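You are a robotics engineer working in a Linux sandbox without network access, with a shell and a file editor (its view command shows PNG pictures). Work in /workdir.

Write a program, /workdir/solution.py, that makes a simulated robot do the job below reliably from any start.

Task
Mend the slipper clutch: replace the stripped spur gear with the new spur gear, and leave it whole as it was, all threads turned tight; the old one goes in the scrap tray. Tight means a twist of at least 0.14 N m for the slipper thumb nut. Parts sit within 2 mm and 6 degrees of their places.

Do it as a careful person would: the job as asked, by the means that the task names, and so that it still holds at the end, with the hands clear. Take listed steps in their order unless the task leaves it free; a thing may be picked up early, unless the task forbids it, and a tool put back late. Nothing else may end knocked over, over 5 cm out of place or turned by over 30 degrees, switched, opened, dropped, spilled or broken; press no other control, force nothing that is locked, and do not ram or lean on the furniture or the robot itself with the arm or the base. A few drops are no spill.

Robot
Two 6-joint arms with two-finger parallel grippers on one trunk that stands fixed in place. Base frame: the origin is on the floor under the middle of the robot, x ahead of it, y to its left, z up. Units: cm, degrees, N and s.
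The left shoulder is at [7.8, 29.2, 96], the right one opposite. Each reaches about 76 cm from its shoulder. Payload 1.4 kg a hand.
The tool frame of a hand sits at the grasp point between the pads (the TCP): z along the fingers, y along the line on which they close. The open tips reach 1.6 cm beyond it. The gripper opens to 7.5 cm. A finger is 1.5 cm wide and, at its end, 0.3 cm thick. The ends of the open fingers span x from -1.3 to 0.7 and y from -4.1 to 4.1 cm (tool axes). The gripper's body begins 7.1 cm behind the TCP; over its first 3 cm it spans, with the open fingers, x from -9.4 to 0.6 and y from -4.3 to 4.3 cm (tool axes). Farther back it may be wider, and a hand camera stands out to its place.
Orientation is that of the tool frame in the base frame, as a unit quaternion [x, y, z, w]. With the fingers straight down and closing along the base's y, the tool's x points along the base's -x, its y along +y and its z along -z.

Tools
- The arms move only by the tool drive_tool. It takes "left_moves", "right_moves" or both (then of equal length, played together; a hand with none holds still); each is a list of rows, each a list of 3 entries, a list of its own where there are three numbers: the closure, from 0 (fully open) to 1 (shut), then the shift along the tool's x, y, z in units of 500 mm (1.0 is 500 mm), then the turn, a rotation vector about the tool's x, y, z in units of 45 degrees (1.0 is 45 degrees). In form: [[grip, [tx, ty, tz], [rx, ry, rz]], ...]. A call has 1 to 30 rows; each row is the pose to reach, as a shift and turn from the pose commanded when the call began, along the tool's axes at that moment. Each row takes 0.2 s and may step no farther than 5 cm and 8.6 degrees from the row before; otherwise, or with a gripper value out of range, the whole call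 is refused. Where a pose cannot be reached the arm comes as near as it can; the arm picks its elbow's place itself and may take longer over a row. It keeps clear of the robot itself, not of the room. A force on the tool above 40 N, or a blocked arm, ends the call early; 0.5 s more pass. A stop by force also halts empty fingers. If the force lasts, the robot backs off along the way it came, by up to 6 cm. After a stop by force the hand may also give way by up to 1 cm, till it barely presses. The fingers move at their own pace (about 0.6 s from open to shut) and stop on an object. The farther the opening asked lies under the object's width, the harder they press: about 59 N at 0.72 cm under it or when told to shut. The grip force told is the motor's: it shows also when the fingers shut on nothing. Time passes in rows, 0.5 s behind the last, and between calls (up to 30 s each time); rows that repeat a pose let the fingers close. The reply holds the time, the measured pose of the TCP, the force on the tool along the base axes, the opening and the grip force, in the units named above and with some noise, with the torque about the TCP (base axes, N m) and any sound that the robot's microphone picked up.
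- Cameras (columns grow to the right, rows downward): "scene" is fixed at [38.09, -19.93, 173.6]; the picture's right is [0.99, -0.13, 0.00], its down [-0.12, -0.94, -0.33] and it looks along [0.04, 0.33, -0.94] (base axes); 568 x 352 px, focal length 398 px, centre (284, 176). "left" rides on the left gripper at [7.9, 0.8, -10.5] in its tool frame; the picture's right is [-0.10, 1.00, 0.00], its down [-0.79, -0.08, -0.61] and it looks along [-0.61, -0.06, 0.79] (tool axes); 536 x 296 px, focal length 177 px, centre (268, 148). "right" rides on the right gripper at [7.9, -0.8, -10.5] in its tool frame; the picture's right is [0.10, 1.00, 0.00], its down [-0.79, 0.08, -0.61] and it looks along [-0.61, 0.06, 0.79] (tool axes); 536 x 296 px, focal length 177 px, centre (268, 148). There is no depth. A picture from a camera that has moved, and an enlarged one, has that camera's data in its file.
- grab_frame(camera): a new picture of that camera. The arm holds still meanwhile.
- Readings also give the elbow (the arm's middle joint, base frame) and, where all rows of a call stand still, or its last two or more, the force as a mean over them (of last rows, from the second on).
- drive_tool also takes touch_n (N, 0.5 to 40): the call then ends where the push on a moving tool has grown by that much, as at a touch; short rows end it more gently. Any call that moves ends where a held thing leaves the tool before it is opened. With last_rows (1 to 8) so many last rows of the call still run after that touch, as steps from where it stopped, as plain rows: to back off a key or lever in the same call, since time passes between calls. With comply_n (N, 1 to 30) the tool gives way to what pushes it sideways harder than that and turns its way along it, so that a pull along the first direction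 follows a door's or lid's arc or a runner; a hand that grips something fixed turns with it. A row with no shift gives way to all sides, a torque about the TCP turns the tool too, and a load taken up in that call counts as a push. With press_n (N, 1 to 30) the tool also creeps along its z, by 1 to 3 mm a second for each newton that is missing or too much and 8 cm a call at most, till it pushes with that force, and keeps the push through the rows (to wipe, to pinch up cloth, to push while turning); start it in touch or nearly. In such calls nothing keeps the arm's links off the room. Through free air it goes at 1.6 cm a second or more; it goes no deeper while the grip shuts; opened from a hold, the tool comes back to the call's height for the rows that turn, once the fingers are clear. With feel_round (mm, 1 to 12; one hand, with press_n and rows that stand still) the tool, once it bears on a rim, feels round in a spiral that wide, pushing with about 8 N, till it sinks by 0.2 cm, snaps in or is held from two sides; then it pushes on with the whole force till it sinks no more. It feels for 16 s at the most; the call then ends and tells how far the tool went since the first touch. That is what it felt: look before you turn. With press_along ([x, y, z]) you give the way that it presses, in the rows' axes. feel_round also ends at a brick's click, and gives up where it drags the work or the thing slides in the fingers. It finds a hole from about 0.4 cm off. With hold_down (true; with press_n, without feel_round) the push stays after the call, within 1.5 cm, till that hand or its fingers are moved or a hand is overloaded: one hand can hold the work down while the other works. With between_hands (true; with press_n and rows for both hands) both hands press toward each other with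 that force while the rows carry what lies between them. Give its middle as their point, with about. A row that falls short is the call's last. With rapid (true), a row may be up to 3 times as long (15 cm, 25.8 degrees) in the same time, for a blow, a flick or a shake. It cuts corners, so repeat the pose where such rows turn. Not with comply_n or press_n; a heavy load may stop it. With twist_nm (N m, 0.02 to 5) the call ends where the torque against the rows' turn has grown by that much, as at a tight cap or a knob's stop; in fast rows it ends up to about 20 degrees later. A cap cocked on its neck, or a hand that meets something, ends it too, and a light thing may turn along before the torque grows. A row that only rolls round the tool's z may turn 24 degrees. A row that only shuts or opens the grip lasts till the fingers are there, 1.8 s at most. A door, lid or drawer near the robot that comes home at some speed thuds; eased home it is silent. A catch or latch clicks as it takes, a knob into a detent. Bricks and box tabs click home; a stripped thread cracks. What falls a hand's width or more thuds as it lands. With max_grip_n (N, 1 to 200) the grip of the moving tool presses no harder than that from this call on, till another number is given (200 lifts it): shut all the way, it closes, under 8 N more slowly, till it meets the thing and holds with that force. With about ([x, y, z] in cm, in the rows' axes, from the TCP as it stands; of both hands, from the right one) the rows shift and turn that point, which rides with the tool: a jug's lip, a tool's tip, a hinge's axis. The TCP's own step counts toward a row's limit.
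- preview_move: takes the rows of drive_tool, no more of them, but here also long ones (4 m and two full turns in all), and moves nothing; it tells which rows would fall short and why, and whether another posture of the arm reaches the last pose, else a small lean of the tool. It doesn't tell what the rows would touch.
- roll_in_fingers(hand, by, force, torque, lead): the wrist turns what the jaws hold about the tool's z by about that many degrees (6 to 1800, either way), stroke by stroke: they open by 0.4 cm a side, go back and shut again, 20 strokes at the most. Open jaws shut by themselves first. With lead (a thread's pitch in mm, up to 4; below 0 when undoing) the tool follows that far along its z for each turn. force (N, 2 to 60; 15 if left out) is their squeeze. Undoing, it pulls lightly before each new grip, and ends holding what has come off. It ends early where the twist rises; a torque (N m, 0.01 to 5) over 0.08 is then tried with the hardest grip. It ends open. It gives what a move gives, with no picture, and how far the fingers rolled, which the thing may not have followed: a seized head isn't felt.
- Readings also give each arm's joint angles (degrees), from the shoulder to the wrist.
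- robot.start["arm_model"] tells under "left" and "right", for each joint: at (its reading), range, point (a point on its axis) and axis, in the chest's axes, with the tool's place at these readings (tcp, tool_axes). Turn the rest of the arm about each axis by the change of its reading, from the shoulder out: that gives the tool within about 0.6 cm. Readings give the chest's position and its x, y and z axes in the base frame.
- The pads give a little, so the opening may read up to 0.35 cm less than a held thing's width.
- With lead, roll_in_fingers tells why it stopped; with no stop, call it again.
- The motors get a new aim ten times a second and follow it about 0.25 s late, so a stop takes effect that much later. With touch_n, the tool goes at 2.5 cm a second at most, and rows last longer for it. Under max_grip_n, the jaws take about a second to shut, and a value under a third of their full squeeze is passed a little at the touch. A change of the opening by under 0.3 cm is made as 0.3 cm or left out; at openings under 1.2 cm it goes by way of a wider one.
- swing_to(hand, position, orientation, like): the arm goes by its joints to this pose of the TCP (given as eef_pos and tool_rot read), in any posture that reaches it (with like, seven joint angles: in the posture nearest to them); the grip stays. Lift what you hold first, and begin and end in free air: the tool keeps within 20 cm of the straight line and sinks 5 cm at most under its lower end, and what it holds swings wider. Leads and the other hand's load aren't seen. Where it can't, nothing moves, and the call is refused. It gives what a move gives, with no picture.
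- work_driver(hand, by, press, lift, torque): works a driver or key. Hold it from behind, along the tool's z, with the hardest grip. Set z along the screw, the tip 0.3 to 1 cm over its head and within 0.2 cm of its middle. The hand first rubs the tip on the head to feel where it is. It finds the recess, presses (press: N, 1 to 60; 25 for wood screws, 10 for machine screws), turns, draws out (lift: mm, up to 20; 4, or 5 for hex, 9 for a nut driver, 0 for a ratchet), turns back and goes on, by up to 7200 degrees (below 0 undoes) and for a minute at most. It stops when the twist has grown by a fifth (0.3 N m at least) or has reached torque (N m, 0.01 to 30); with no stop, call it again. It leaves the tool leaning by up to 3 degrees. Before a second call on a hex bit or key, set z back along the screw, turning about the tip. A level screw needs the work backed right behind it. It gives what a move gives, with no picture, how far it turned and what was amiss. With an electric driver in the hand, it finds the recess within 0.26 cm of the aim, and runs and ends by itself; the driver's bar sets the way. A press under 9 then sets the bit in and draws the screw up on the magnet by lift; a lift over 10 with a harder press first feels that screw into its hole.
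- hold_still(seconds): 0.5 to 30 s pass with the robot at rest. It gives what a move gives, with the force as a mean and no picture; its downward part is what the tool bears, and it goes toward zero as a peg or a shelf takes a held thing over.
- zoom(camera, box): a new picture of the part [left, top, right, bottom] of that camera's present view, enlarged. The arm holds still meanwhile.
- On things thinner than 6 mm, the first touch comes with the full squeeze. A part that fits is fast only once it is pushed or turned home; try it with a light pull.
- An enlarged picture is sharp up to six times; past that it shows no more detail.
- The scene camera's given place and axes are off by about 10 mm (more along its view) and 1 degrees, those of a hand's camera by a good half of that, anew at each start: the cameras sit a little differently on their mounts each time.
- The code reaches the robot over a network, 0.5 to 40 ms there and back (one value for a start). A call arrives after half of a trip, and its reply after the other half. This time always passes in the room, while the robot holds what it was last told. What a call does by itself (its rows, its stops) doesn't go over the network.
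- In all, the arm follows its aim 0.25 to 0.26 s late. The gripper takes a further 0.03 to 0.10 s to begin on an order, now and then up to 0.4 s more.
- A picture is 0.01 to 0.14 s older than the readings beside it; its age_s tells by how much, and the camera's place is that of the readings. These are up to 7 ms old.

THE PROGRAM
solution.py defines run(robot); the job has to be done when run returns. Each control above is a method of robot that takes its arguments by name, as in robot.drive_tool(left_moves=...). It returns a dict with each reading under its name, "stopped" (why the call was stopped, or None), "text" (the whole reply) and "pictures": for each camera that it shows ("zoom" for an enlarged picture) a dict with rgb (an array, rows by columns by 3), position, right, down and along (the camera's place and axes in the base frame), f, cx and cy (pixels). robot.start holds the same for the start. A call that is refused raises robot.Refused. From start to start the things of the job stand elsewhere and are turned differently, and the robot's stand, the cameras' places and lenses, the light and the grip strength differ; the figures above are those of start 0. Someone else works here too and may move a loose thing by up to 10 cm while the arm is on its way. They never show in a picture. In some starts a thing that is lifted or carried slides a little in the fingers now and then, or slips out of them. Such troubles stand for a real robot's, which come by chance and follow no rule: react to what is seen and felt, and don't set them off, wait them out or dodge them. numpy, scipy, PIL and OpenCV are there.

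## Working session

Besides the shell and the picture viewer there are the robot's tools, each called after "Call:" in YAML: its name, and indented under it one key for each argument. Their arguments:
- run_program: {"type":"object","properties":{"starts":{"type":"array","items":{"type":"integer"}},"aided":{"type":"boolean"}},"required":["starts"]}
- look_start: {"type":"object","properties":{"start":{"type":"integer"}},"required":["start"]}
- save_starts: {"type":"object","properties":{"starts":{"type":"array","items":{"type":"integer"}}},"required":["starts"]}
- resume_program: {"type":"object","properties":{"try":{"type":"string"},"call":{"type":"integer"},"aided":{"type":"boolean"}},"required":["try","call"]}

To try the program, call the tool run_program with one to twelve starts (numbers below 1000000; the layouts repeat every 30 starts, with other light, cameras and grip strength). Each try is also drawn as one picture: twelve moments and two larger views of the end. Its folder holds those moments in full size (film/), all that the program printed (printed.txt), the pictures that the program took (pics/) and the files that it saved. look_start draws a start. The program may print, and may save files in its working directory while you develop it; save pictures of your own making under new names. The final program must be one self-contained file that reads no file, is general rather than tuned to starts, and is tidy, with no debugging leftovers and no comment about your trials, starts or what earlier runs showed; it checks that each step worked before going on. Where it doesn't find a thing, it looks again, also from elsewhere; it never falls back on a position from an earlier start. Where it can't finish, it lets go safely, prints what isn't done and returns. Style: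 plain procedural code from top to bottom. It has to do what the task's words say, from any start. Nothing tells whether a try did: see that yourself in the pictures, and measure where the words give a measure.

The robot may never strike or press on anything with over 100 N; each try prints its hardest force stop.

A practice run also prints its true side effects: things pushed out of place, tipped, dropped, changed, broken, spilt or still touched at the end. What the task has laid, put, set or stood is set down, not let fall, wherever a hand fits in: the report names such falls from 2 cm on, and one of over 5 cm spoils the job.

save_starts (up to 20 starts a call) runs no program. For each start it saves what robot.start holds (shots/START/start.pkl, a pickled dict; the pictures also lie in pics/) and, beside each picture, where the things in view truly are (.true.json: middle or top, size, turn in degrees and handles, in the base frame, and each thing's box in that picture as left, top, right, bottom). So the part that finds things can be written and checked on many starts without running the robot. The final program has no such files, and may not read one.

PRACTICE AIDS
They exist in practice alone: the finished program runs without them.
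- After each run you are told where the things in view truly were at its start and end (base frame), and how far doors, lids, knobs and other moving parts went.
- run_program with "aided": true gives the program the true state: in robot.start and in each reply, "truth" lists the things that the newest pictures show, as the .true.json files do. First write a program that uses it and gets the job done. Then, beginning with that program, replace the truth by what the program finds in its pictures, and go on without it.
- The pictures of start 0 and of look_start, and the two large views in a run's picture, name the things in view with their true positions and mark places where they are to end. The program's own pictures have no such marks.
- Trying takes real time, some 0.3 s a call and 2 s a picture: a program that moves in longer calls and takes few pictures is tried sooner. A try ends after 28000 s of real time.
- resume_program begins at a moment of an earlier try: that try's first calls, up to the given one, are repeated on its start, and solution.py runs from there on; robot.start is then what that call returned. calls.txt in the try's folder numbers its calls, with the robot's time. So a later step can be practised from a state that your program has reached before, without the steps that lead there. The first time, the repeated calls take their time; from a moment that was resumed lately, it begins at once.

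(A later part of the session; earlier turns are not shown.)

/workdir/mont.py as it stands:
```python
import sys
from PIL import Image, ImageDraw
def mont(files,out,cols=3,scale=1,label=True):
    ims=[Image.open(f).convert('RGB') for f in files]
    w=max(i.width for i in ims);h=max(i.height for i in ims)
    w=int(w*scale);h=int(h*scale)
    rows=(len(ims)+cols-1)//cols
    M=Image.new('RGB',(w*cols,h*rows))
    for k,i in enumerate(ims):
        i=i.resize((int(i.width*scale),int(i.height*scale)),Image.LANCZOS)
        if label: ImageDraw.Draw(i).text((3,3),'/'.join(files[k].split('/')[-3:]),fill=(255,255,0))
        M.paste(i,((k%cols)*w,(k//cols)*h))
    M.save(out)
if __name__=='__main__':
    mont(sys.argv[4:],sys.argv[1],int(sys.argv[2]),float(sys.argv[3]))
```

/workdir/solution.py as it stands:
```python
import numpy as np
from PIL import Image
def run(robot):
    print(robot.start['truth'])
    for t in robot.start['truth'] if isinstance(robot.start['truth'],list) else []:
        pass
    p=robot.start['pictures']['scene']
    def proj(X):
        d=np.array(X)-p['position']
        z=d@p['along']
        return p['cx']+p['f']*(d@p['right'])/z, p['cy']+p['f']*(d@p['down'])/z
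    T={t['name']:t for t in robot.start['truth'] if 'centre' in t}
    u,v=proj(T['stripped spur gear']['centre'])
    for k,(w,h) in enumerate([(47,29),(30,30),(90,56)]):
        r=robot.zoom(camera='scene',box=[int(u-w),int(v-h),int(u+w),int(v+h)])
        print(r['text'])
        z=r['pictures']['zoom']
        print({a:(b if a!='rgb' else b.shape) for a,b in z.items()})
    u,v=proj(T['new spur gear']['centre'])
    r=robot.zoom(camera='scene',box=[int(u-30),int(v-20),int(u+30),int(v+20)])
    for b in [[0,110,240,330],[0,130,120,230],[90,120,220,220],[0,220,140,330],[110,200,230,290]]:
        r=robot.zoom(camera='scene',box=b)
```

View /workdir/pics/m.png

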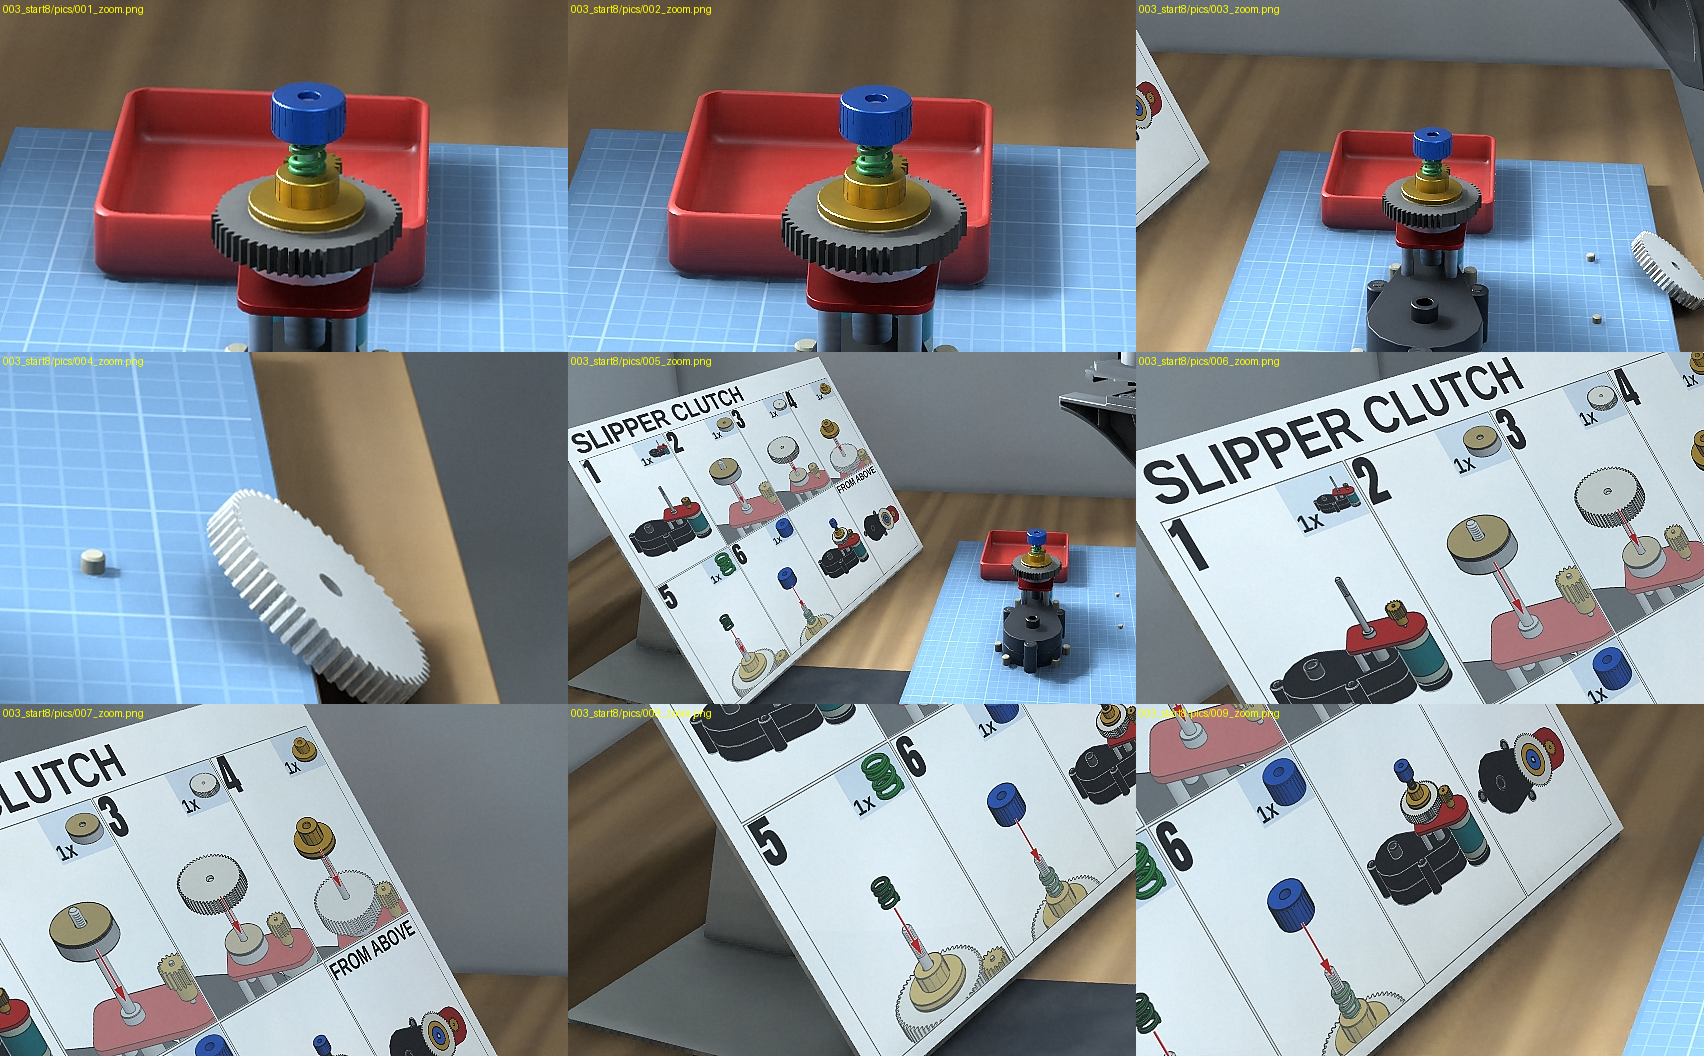

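```bash
cd /workdir; python3 -c "
import json,pickle
for s in range(30):
    T={}
    for c in ['scene','left','right']:
        for t in json.load(open(f'shots/{s}/pics/000_{c}.true.json'))['things']:
            if 'centre' in t: T[t['name']]=t
    d=pickle.load(open(f'shots/{s}/start.pkl','rb'))
    import numpy as np
    b=np.array(T['repair board']['centre'][:2]); c=np.cos(np.radians(-45)); sn=np.sin(np.radians(-45))
    R=np.array([[c,sn],[-sn,c]])
    g=T['new spur gear']
    p=d['pictures']['scene']
    print(s,'gear',np.round(R@(np.array(g['centre'][:2])-b),1),g['tilt'],g['foot_top_z'],'tray', (np.round(R@(np.array(T['scrap tray']['centre'][:2])-b),1),T['scrap tray']['tilt']) if 'scrap tray' in T else None, 'cam',p['position'],p['f'], d['left_eef_pos'],d['right_eef_pos'],d['pictures']['left']['f'])
    if s==1: 
        for t in T.values(): print(t)
"
```

```text
0 gear [ 12.2 -12.2] 0 [76.6, 77.4] tray (array([15.1,  3. ]), 0) cam [ 38.09 -19.93 173.6 ] 397.8 [28.33, 18.13, 101.0] [27.01, -4.69, 101.13] 176.8
1 gear [12.9 -6.9] 0 [76.6, 77.4] tray (array([15.,  3.]), 0) cam [-31.56  16.39 107.89] 483.6 [29.27, 16.62, 101.04] [26.74, -4.89, 101.12] 176.8
{'name': 'inner slipper plate', 'centre': [48.6, 9.7, 82.7], 'size': [3.4, 3.4, 0.8], 'yaw': -45.0, 'tilt': 0, 'foot_top_z': [82.3, 83.1]}
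{'name': 'new spur gear', 'centre': [52.2, -5.0, 77.0], 'size': [5.3, 5.3, 0.8], 'yaw': 128.0, 'tilt': 0, 'foot_top_z': [76.6, 77.4], 'box': [248, 165, 268, 182]}
{'name': 'outer slipper plate', 'centre': [48.6, 9.7, 84.5], 'size': [3.4, 3.4, 1.2], 'yaw': -45.0, 'tilt': 0, 'foot_top_z': [83.9, 85.1]}
{'name': 'slipper spring', 'centre': [48.6, 9.7, 85.7], 'size': [1.2, 1.2, 1.3], 'yaw': -45.0, 'tilt': 0, 'foot_top_z': [85.1, 86.4]}
{'name': 'slipper thumb nut', 'centre': [48.6, 9.7, 86.9], 'size': [2.1, 2.0, 1.1], 'yaw': -45.0, 'tilt': 0, 'foot_top_z': [86.4, 87.5]}
{'name': 'stripped spur gear', 'centre': [48.6, 9.7, 83.5], 'size': [5.3, 5.3, 0.8], 'yaw': -45.0, 'tilt': 0, 'foot_top_z': [83.1, 83.9]}
{'name': 'transmission', 'centre': [46.9, 11.4, 81.9], 'size': [16.0, 6.7, 10.7], 'yaw': -45.0, 'tilt': 0, 'foot_top_z': [76.6, 87.3], 'box': [297, 142, 356, 194]}
{'name': 'repair board', 'centre': [47.9, 9.0, 76.2], 'size': [44.0, 26.0, 2.5], 'yaw': -45.0, 'tilt': 0, 'foot_top_z': [75.0, 77.5], 'box': [219, 59, 413, 215]}
{'name': 'scrap tray', 'centre': [60.6, 0.5, 77.8], 'size': [11.0, 11.0, 2.4], 'yaw': -45.0, 'tilt': 0, 'foot_top_z': [76.6, 79.0], 'box': [250, 176, 301, 214]}
{'name': 'slipper leaflet', 'centre': [68.5, 27.7, 88.3], 'size': [42.0, 19.3, 26.5], 'yaw': -54.0, 'tilt': 0, 'foot_top_z': [75.0, 101.5], 'box': [285, 164, 505, 296]}
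2 gear [ 2.9 -7.8] 0 [76.6, 77.4] tray None cam [ 28.77  11.65 172.31] 483.6 [32.06, 35.68, 101.03] [27.1, -2.01, 101.06] 176.8
3 gear [ -2.3 -10.9] 0 [76.6, 77.4] tray (array([15.,  3.]), 0) cam [-37.91  30.07 117.47] 483.6 [30.81, 28.84, 101.0] [26.97, -3.38, 101.13] 176.8
4 gear [ 2.1 10.2] 0 [76.6, 77.4] tray (array([15.,  3.]), 0) cam [-15.72  48.85 125.36] 483.6 [29.89, 26.11, 100.95] [27.0, -3.59, 101.19] 176.8
5 gear [  4.4 -10.9] 0 [76.6, 77.4] tray None cam [-12.5   52.48 124.46] 483.6 [28.44, 17.97, 101.03] [26.97, -4.92, 101.06] 176.8
6 gear [  5.2 -12.2] 0 [76.6, 77.4] tray (array([15. ,  3.1]), 0) cam [ 33.   -26.98 172.05] 382.4 [28.34, 18.15, 101.03] [26.1, -8.62, 101.08] 176.8
7 gear [ -2.9 -10.5] 0 [76.6, 77.4] tray None cam [-32.97   9.79 116.63] 483.6 [31.97, 33.2, 101.01] [27.16, -2.53, 101.13] 176.8
8 gear [  5.5 -13.2] 38 [74.9, 79.0] tray None cam [ -6.08  65.52 118.93] 483.6 [28.48, 17.34, 101.07] [26.46, -6.32, 101.05] 176.8
9 gear [ 12.2 -10.4] 0 [76.6, 77.4] tray (array([15.,  3.]), 0) cam [-33.25  29.45 122.63] 483.6 [30.05, 25.95, 101.01] [27.14, -2.88, 101.2] 176.8
10 gear [ 11.7 -14.6] 22 [74.6, 78.2] tray (array([15. ,  3.1]), 0) cam [-36.66  15.62 117.96] 483.6 [30.46, 13.85, 101.11] [26.07, -8.64, 101.09] 176.8
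11 gear [  9.7 -12.1] 0 [76.6, 77.4] tray (array([15.1,  3. ]), 0) cam [-16.07  64.27 129.49] 483.6 [31.13, 24.33, 101.04] [26.43, -6.53, 101.16] 176.8
12 gear [ 15.7 -10.9] 0 [76.6, 77.4] tray (array([15.1,  3. ]), 0) cam [ 29.34   0.2  176.89] 483.6 [27.94, 17.98, 101.02] [26.84, -4.4, 101.13] 176.8
13 gear [  9.1 -12. ] 0 [76.6, 77.4] tray (array([15.,  3.]), 0) cam [-77.56  29.64 136.64] 483.6 [29.37, 26.75, 101.0] [27.2, -2.85, 101.16] 176.8
14 gear [  8.1 -13.2] 39 [74.4, 79.5] tray (array([15.,  3.]), 0) cam [ 51.35 -28.3  171.52] 483.6 [30.02, 14.29, 101.07] [30.47, -14.77, 101.5] 176.8
15 gear [-3.4 -7.2] 0 [76.6, 77.4] tray (array([15. ,  3.1]), 0) cam [ 27.53  -7.34 171.19] 470.1 [28.3, 18.26, 101.03] [25.47, -10.24, 101.07] 176.8
16 gear [-1.2  9.5] 0 [76.6, 77.4] tray (array([15.,  3.]), 0) cam [ 22.57 -12.64 165.81] 483.6 [30.16, 25.55, 101.03] [26.42, -6.33, 101.07] 176.8
17 gear [ 12.3 -13.6] 32 [75.0, 78.5] tray (array([15.,  3.]), 0) cam [-67.36  34.74 116.07] 483.6 [28.3, 17.61, 101.1] [26.05, -8.84, 101.06] 176.8
18 gear [-1.4  9.6] 0 [76.6, 77.4] tray (array([15. , -8.2]), 0) cam [ 35.07 -20.3  174.34] 373.3 [26.29, 8.17, 101.04] [28.9, -17.04, 101.04] 176.8
19 gear [  5.7 -11.7] 0 [76.6, 77.4] tray (array([15.,  3.]), 0) cam [ 27.87 -22.83 177.31] 444.7 [31.77, 29.49, 100.99] [39.92, -30.39, 88.49] 176.8
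20 gear [12.9 -8.3] 0 [76.6, 77.4] tray (array([15.,  3.]), 0) cam [-31.32   9.06 108.04] 483.6 [30.09, 25.85, 101.01] [26.8, -6.22, 101.02] 176.8
21 gear [12.4 -9.4] 0 [76.6, 77.4] tray (array([15.,  3.]), 0) cam [-13.79  68.51 110.37] 483.6 [29.71, 25.93, 101.02] [27.39, -2.34, 101.1] 176.8
22 gear [ -3.  -11.5] 0 [76.6, 77.4] tray (array([14.9, -9.8]), 0) cam [ 35.99 -11.62 175.28] 387.9 [32.55, 32.29, 101.05] [39.83, -30.34, 88.47] 176.8
23 gear [  3.7 -13.4] 33 [74.4, 79.1] tray (array([13.4, -1.3]), 0) cam [-67.05  -0.95 140.15] 483.6 [29.06, 16.27, 101.08] [30.22, -13.8, 101.04] 176.8
24 gear [11.7 -9.6] 0 [76.6, 77.4] tray (array([15.,  3.]), 0) cam [ -6.44  65.99 123.54] 483.6 [30.89, 24.4, 101.05] [26.85, -5.72, 101.09] 176.8
25 gear [  1.6 -10.5] 0 [76.6, 77.4] tray (array([16. , -4.4]), 0) cam [ 49.42 -17.57 170.99] 372.4 [27.79, 18.94, 100.98] [27.15, -3.06, 101.17] 176.8
26 gear [15.9 -9.7] 0 [76.6, 77.4] tray (array([15. ,  3.1]), 0) cam [ 43.79 -42.79 205.43] 483.6 [28.24, 17.88, 101.05] [26.48, -6.94, 101.12] 176.8
27 gear [  2.5 -10. ] 0 [76.6, 77.4] tray (array([15.8, -9.3]), 0) cam [-31.11   9.05 129.41] 483.6 [28.6, 17.82, 101.05] [26.03, -9.15, 101.04] 176.8
28 gear [  0.2 -12. ] 0 [76.6, 77.4] tray None cam [-58.84  27.7  141.37] 483.6 [33.57, 27.97, 101.11] [26.11, -6.57, 101.11] 176.8
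29 gear [ 15.8 -11.2] 0 [76.6, 77.4] tray (array([15.,  3.]), 0) cam [-11.15  64.67 123.86] 483.6 [31.04, 24.32, 101.04] [26.82, -5.19, 101.16] 176.8
```

View /workdir/pics/mont1.png

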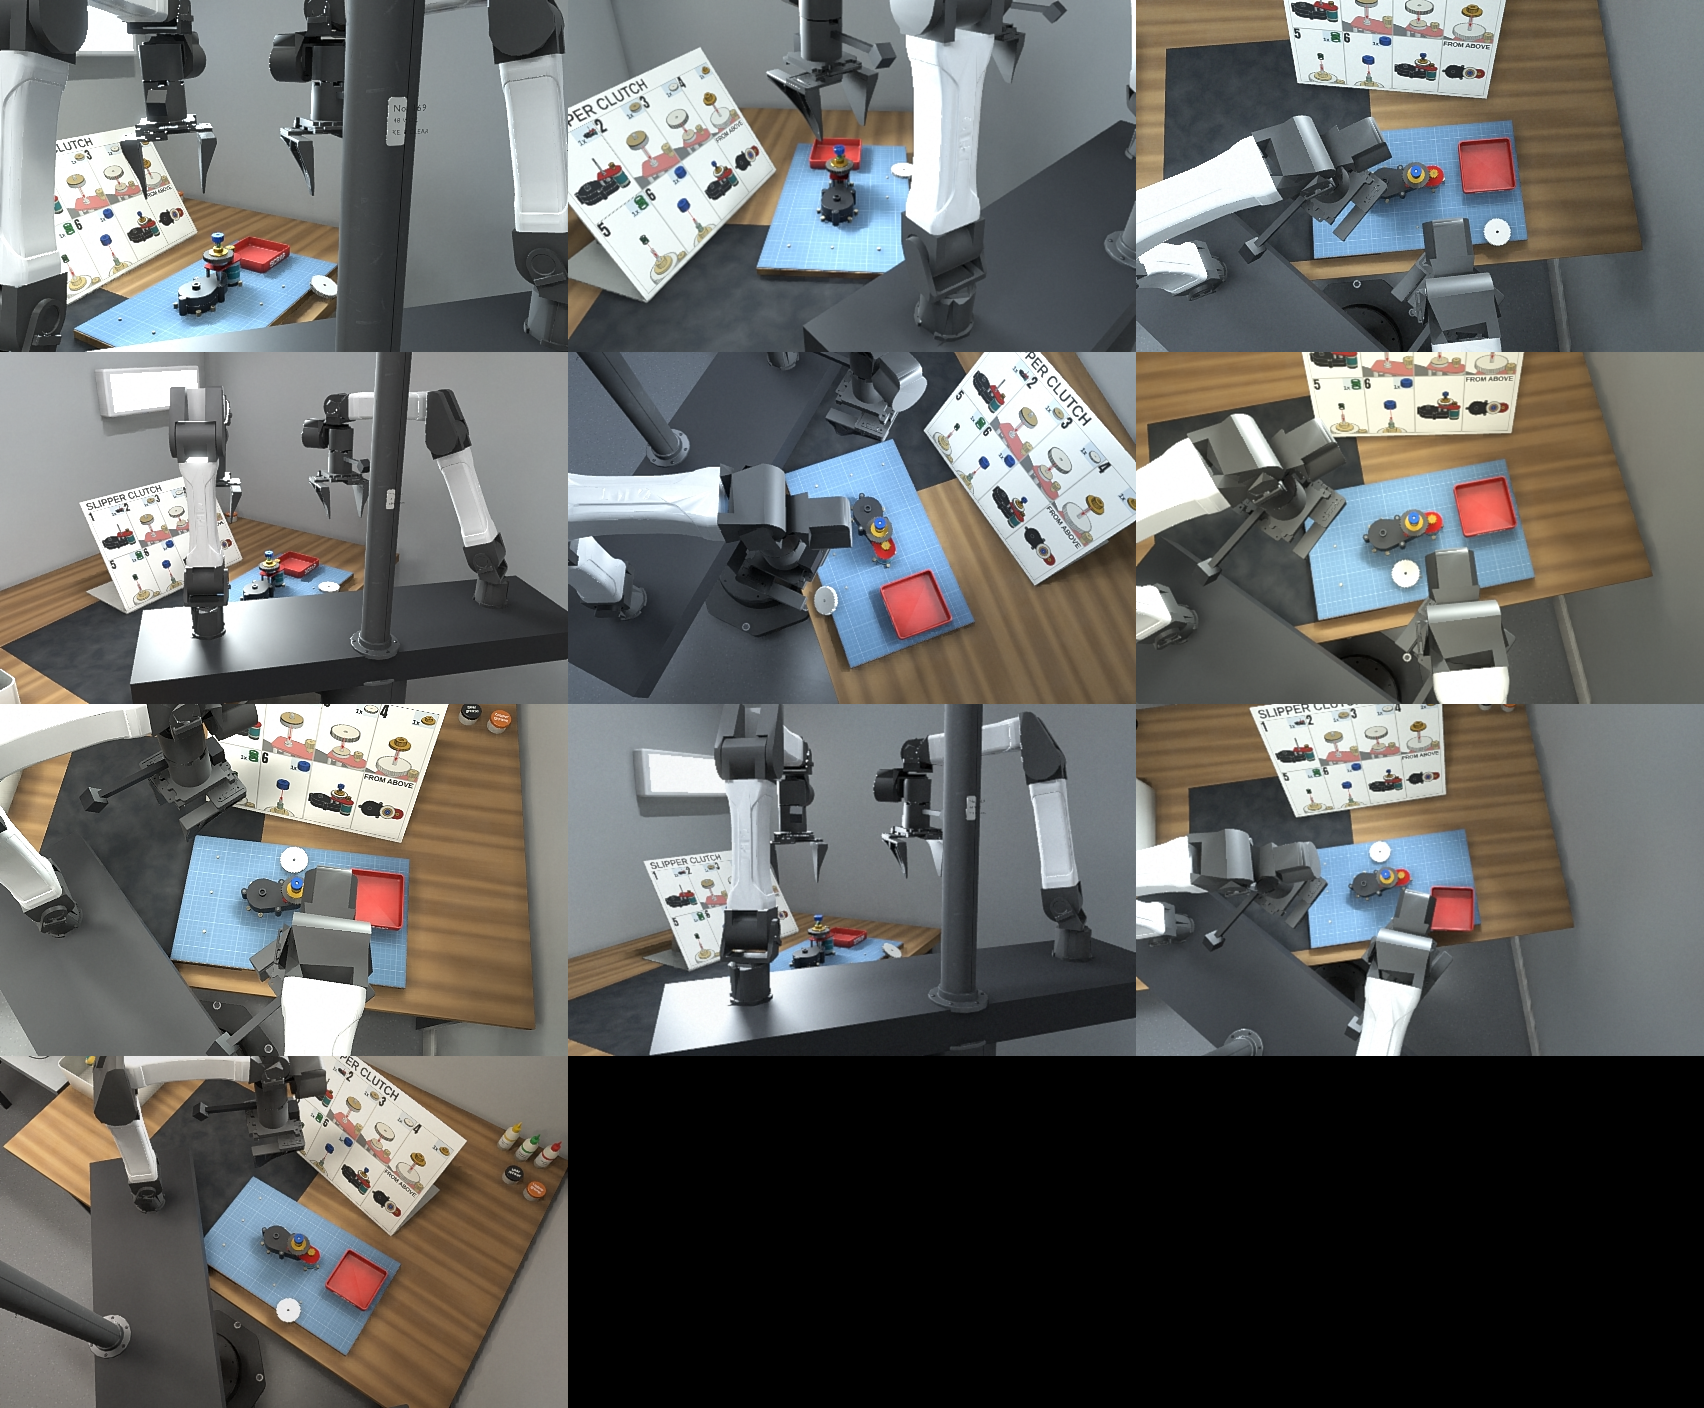

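View /workdir/pics/mont2.png

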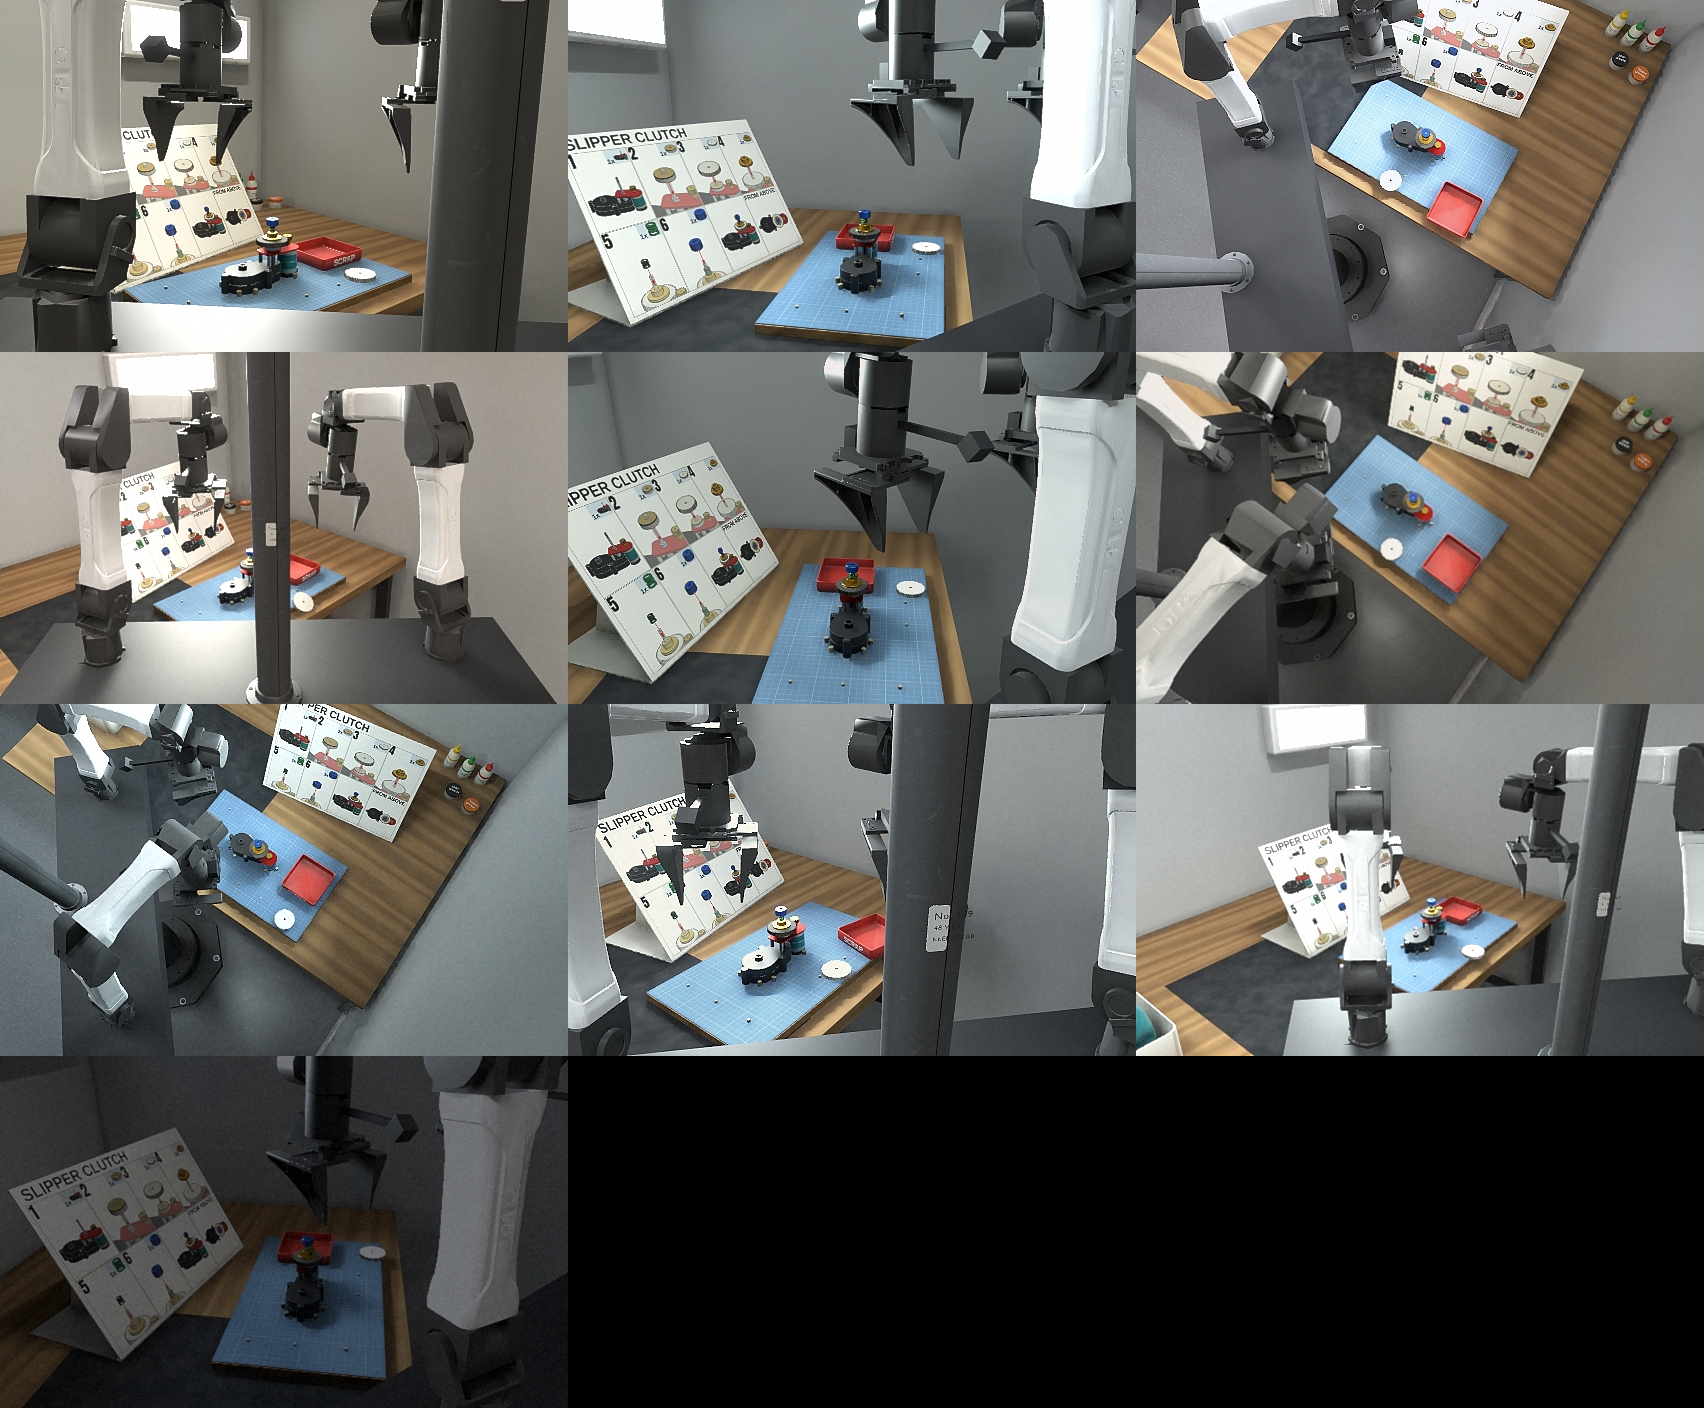

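```bash
cd /workdir; mkdir -p dev; cat > dev/base.py <<'EOF'
import numpy as np, pickle, time
from scipy.spatial.transform import Rotation as Rot
LOG=[]
class Rec:
    def __init__(s,robot):
        s.r=robot; s.start=robot.start; s.Refused=robot.Refused; s.last=dict(robot.start); LOG.append(('start',{},robot.start))
    def __getattr__(s,n):
        def f(**k):
            r=getattr(s.r,n)(**k)
            LOG.append((n,k,r))
            s.last.update({a:b for a,b in r.items()})
            return r
        return f
def dump():
    pickle.dump(LOG,open('log.pkl','wb'))
def pose(rb,h):
    return np.array(rb.last[h+'_eef_pos']),Rot.from_quat(rb.last[h+'_tool_rot']).as_matrix()
def down(yaw,tilt=0):
    return Rot.from_euler('z',yaw,degrees=True).as_matrix()@Rot.from_euler('y',-tilt,degrees=True).as_matrix()@np.diag([-1.,1,-1])
def go(rb,h,p,R,grip=0,step=3.0,hold=1,**k):
    p0,R0=pose(rb,h)
    d=R0.T@(np.array(p)-p0); w=Rot.from_matrix(R0.T@R).as_rotvec(degrees=True)
    n=int(max(1,np.ceil(np.linalg.norm(d)/step),np.ceil(np.linalg.norm(w)/7)))
    rows=[[grip,list(d*(i/n)/50),list(w*(i/n)/45)] for i in range(1,n+1)]
    rows+= [rows[-1]]*hold
    r=rb.drive_tool(**{h+'_moves':rows},**k)
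    p1,R1=pose(rb,h)
    print('go',np.round(p,2),'err',np.round(p1-p,2),np.round(Rot.from_matrix(R1@R.T).as_rotvec(degrees=True),2),'F',r.get(h+'_wrist_force'),r['stopped'],r['t'])
    return r
EOF
cat > dev/e1.py <<'EOF'
def run(robot):
    rb=Rec(robot)
    T={t['name']:t for t in robot.start['truth'] if 'centre' in t}
    c=np.array(T['stripped spur gear']['centre'])
    t0=time.time()
    r=go(rb,'left',[c[0]-3,c[1]+2,100],down(-20)); print(r['text'],r.keys(),r['pictures'].keys(),time.time()-t0)
    for z in [96,92]:
        for i in range(3): go(rb,'left',[c[0],c[1],z],down(-20))
        r=rb.grab_frame(camera='left'); print(r['text'],r.keys())
        r=rb.zoom(camera='left',box=[268-90,148-80,268+90,148+20])
        r=rb.zoom(camera='left',box=[268-45,148-50,268+45,148+0])
    r=go(rb,'left',[c[0],c[1],92],down(-20),grip=1)
    r=rb.grab_frame(camera='left')
    r=rb.zoom(camera='left',box=[268-45,148-40,268+45,148+10])
    r=go(rb,'left',[c[0],c[1],92],down(-20),grip=0.6)
    r=rb.grab_frame(camera='left')
    r=rb.zoom(camera='left',box=[268-45,148-40,268+45,148+10])
    print(rb.preview_move(left_moves=[[0,[-0.4,0,0],[0,0,0]]]))
    dump()
EOF
cat dev/base.py dev/e1.py > solution.py
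```

```text
(no output)
```

Call:
run_program:
  starts: [0]
  aided: true

```text
start 0: the program ran to its end; ended at 10 s after 20 calls; force stops 0; side effects: none; picture: runs/004_start0/film.png
truly, at the start (base frame, cm): new spur gear middle [44.3, -4.8, 77.0], turned -91.0 degrees; outer slipper plate middle [45.0, 13.2, 84.5], turned -45.0 degrees; slipper thumb nut middle [45.0, 13.2, 86.9], turned -45.0 degrees; stripped spur gear middle [45.0, 13.2, 83.5], turned -45.0 degrees; scrap tray top [57.1, 4.0, 77.0], turned -45.0 degrees; transmission middle [43.3, 14.9, 81.9], turned -45.0 degrees; repair board middle [44.3, 12.5, 76.2], turned -45.0 degrees; scrap tray middle [57.1, 4.0, 77.8], turned -45.0 degrees; slipper leaflet middle [65.8, 34.5, 88.3], turned -56.0 degrees
truly, at the end (base frame, cm): new spur gear middle [44.3, -4.8, 77.0], turned -91.0 degrees; outer slipper plate middle [45.0, 13.2, 84.5], turned -45.0 degrees; slipper thumb nut middle [45.0, 13.2, 86.9], turned -45.0 degrees; stripped spur gear middle [45.0, 13.2, 83.5], turned -45.0 degrees; scrap tray top [57.1, 4.0, 77.0], turned -45.0 degrees; transmission middle [43.3, 14.9, 81.9], turned -45.0 degrees; repair board middle [44.3, 12.5, 76.2], turned -45.0 degrees; scrap tray middle [57.1, 4.0, 77.8], turned -45.0 degrees; slipper leaflet middle [65.8, 34.5, 88.3], turned -56.0 degrees
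ures']) dict_keys([]) 0.6432011127471924
go [45.  13.2 96. ] err [-3.68  1.58  2.33] [-0.2  -1.13  3.2 ] F [-5.3, 2.0, -2.8] None 2.3
go [45.  13.2 96. ] err [-2.94  1.3   1.54] [-0.16 -0.9   2.39] F [-6.2, 2.3, -3.6] None 3.1
go [45.  13.2 96. ] err [-2.38  1.02  1.18] [-0.37 -0.75  1.81] F [-8.6, 3.9, -4.0] None 3.8
taken dict_keys(['stopped', 'text', 'taken', 'truth', 'pictures'])
go [45.  13.2 92. ] err [-0.22  0.03 -0.03] [0.33 0.52 0.3 ] F [-5.3, 2.9, -1.0] None 5.1
go [45.  13.2 92. ] err [ 0.16 -0.01 -0.2 ] [-0.02 -0.11 -0.15] F [-6.1, 1.4, -0.2] None 6.2
go [45.  13.2 92. ] err [ 0.16 -0.09 -0.17] [-0.04 -0.23 -0.28] F [1.7, -0.4, 0.9] None 7.1
taken dict_keys(['stopped', 'text', 'taken', 'truth', 'pictures'])
go [45.  13.2 92. ] err [ 0.01  0.   -0.4 ] [ 0.06  0.34 -0.15] F [3.5, -1.2, 0.5] None 8.8
go [45.  13.2 92. ] err [-0.1   0.05 -0.14] [ 0.08  0.45 -0.15] F [-1.2, 0.3, -1.3] None 9.8
{'stopped': None, 'text': 'left hand would fall short: row 1 (row 1: joint 4 at its end (1 is at the shoulder); short by 18.2 cm and 0.0 degrees; no clear posture reaches the last pose from here)', 'left hand would fall short': 'row 1 (row 1: joint 4 at its end (1 is at the shoulder); short by 18.2 cm and 0.0 degrees; no clear posture reaches the last pose from here)', 'truth': [{'name': 'new spur gear', 'centre': [44.3, -4.8, 77.0], 'size': [5.3, 5.3, 0.8], 'yaw': -91.0, 'tilt': 0, 'foot_top_z': [76.6, 77.4]}, {'name': 'outer slipper plate', 'centre': [45.0, 13.2, 84.5], 'size': [3.4, 3.4, 1.2], 'yaw': -45.0, 'tilt': 0, 'foot_top_z': [83.9, 85.1]}, {'name': 'slipper thumb nut', 'centre': [45.0, 13.2, 86.9], 'size': [2.1, 2.0, 1.1], 'yaw': -45.0, 'tilt': 0, 'foot_top_z': [86.4, 87.5]}, {'name': 'stripped spur gear', 'centre': [45.0, 13.2, 83.5], 'size': [5.3, 5.3, 0.8], 'yaw':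 -45.0, 'tilt': 0, 'foot_top_z': [83.1, 83.9]}, {'name': 'scrap tray', 'top': [57.1, 4.0, 77.0], 'size': [10.4, 10.4], 'yaw': -45.0}, {'name': 'transmission', 'centre': [43.3, 14.9, 81.9], 'size': [16.0, 6.7, 10.7], 'yaw': -45.0, 'tilt': 0, 'foot_top_z': [76.6, 87.3]}, {'name': 'repair board', 'centre': [44.3, 12.5, 76.2], 'size': [44.0, 26.0, 2.5], 'yaw': -45.0, 'tilt': 0, 'foot_top_z': [75.0, 77.5]}, {'name': 'scrap tray', 'centre': [57.1, 4.0, 77.8], 'size': [11.0, 11.0, 2.4], 'yaw': -45.0, 'tilt': 0, 'foot_top_z': [76.6, 79.0]}, {'name': 'slipper leaflet', 'centre': [65.8, 34.5, 88.3], 'size': [42.0, 19.3, 26.5], 'yaw': -56.0, 'tilt': 0, 'foot_top_z': [75.0, 101.5]}], 'pictures': {}}
```

```bash
cd /workdir; ls runs/004_start0 runs/004_start0/pics; head -c 2500 runs/004_start0/printed.txt; python3 mont.py pics/m.png 3 1 runs/004_start0/pics/0[01][1-9]*.png runs/004_start0/pics/010*.png
```

```text
runs/004_start0:
calls.txt
film
film.png
log.pkl
pics
printed.txt
solution.py

runs/004_start0/pics:
000_left.json
000_left.png
000_right.json
000_right.png
000_scene.json
000_scene.png
005_left.json
005_left.png
006_zoom.json
006_zoom.png
007_zoom.json
007_zoom.png
012_left.json
012_left.png
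013_zoom.json
013_zoom.png
014_zoom.json
014_zoom.png
016_left.json
016_left.png
017_zoom.json
017_zoom.png
019_left.json
019_left.png
020_zoom.json
020_zoom.png
go [ 42.   15.2 100. ] err [-3.77  0.68  0.33] [ 0.03 -1.17  5.41] F [-8.3, 2.9, -3.9] None 1.4
t: 1.4
left_eef_pos: [38.23, 15.88, 100.33]
left_tool_rot: [0.127, 0.992, 0.002, 0.01]
left_wrist_force: [-8.3, 2.9, -3.9]
left_torque: [-0.04, -0.09, 0.02]
left_gripper_width: 7.5
left_gripper_force: 0.0
left_joint angles: [22.9, 28.0, 0.0, 64.0, 86.9, 90.6, 8.3]
left_elbow: [19.3, 24.39, 119.3]
left hand out of reach, approached as far as the arm can: row 4 (row 4: joint 4 at its end (1 is at the shoulder); short by 1.0 cm and 1.0 degrees)
right_eef_pos: [27.03, -4.71, 101.13]
right_tool_rot: [-0.002, 1.0, 0.002, 0.006]
right_wrist_force: [0.3, -0.4, 0.0]
right_torque: [0.0, 0.0, 0.0]
right_gripper_width: 7.5
right_gripper_force: 0.1
right_joint angles: [45.0, 19.4, 0.0, 74.5, 85.4, 90.3, 44.8]
right_elbow: [13.6, -22.39, 120.91]
left joints allow a turn about the tool's z of: [130.0, -110.0]
chest position: [-0.01, 0.02, 95.99]
chest axes: [[1.0, 0.0, 0.0], [0.0, 1.0, 0.0], [0.0, 0.0, 1.0]] dict_keys(['stopped', 'text', 't', 'left_eef_pos', 'left_tool_rot', 'left_wrist_force', 'left_torque', 'left_gripper_width', 'left_gripper_force', 'left_joint angles', 'left_elbow', 'left hand out of reach, approached as far as the arm can', 'right_eef_pos', 'right_tool_rot', 'right_wrist_force', 'right_torque', 'right_gripper_width', 'right_gripper_force', 'right_joint angles', 'right_elbow', "left joints allow a turn about the tool's z of", 'chest position', 'chest axes', 'truth', 'pictures']) dict_keys([]) 0.6432011127471924
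go [45.  13.2 96. ] err [-3.68  1.58  2.33] [-0.2  -1.13  3.2 ] F [-5.3, 2.0, -2.8] None 2.3
go [45.  13.2 96. ] err [-2.94  1.3   1.54] [-0.16 -0.9   2.39] F [-6.2, 2.3, -3.6] None 3.1
go [45.  13.2 96. ] err [-2.38  1.02  1.18] [-0.37 -0.75  1.81] F [-8.6, 3.9, -4.0] None 3.8
taken dict_keys(['stopped', 'text', 'taken', 'truth', 'pictures'])
go [45.  13.2 92. ] err [-0.22  0.03 -0.03] [0.33 0.52 0.3 ] F [-5.3, 2.9, -1.0] None 5.1
go [45.  13.2 92. ] err [ 0.16 -0.01 -0.2 ] [-0.02 -0.11 -0.15] F [-6.1, 1.4, -0.2] None 6.2
go [45.  13.2 92. ] err [ 0.16 -0.09 -0.17] [-0.04 -0.23 -0.28] F [1.7, -0.4, 0.9] None 7.1
taken dict_keys(['stopped', 'text', 'taken', 'truth', 'pictures'])
go [45.  13.2 92. ] err [ 0.01  0.   -0.4 ] [ 0.06  0.34 -0.15] F [3.5, -1.2, 0.5] None 8.8
go [45.  13.2 92. ] err [-0.1   0.05 -0.14] [ 0.08  0.45 -0.15] F [-1.2, 0.3, -1.3] None 9.8
{'stopped': None, 'text': 'left hand would fall short: row 1 (row 1: joint 4 at its end (1Traceback (most recent call last):
  File "/workdir/mont.py", line 15, in <module>
    mont(sys.argv[4:],sys.argv[1],int(sys.argv[2]),float(sys.argv[3]))
    ~~~~^^^^^^^^^^^^^^^^^^^^^^^^^^^^^^^^^^^^^^^^^^^^^^^^^^^^^^^^^^^^^^
  File "/workdir/mont.py", line 4, in mont
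    ims=[Image.open(f).convert('RGB') for f in files]
         ~~~~~~~~~~^^^
    fp = builtins.open(filename, "rb")
FileNotFoundError: [Errno 2] No such file or directory: 'runs/004_start0/pics/010*.png'
```

View /workdir/pics/m.png

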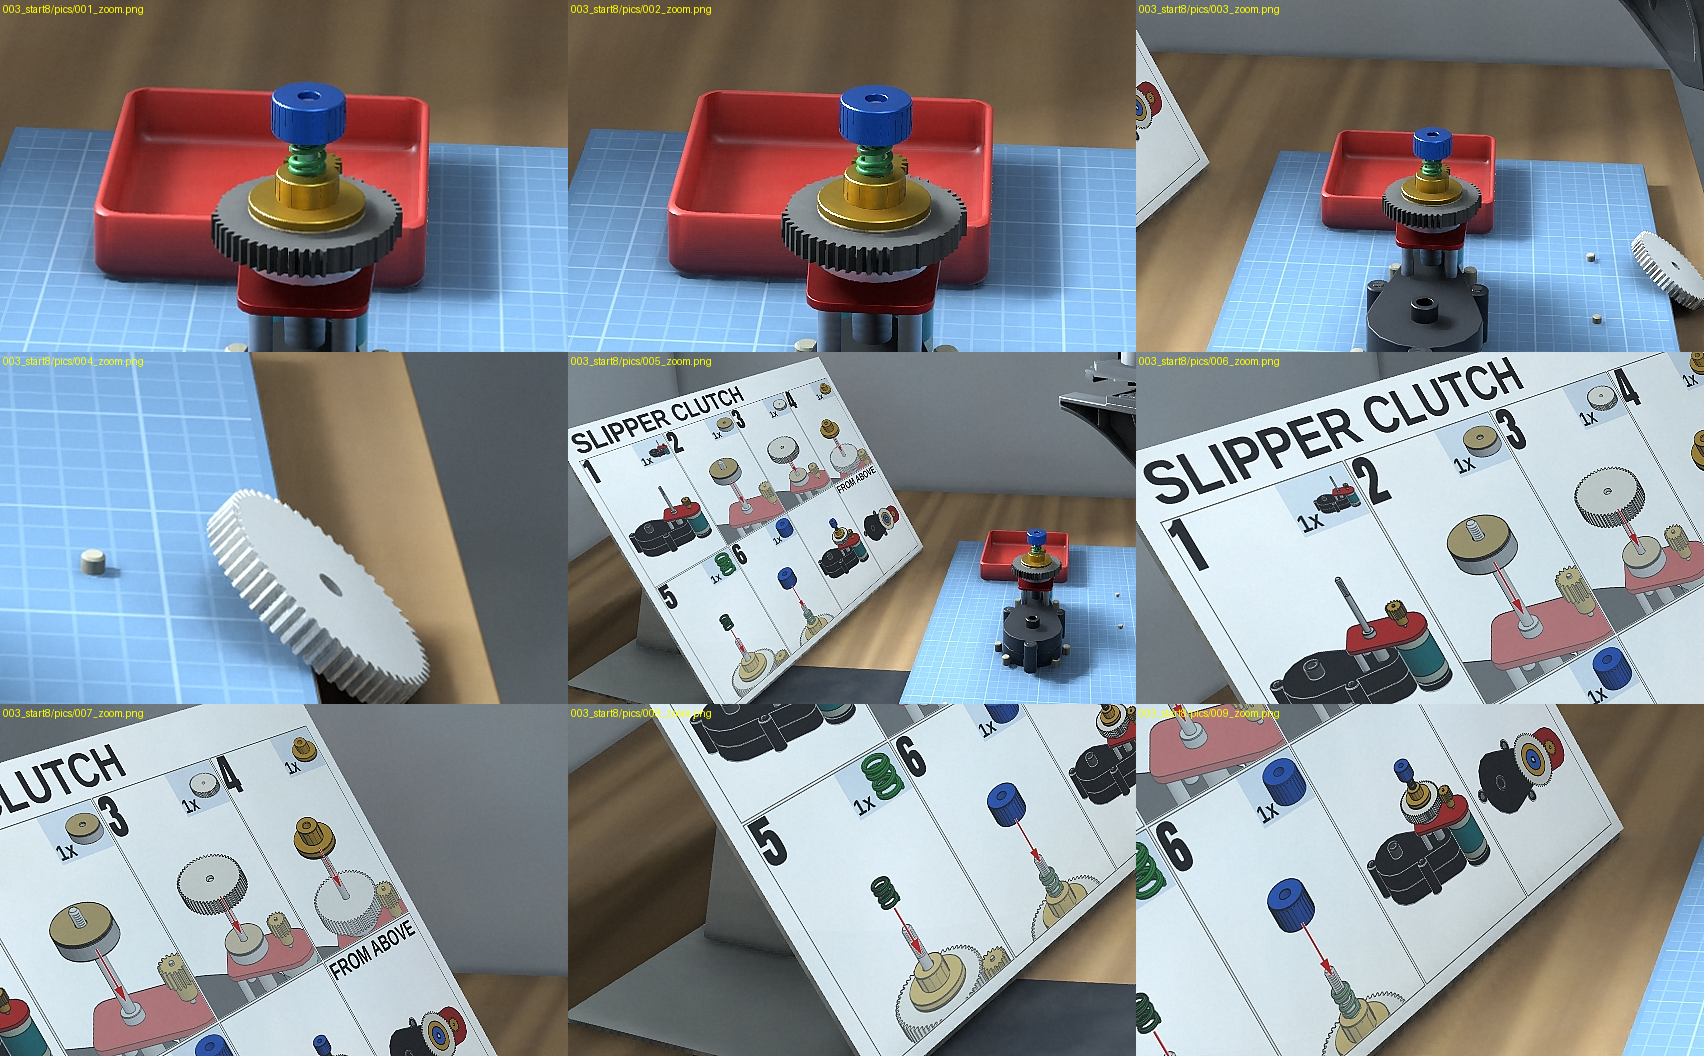

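```bash
cd /workdir; python3 mont.py pics/m.png 3 1 $(ls runs/004_start0/pics/*.png | grep -v 000_)
```

```text
(no output)
```

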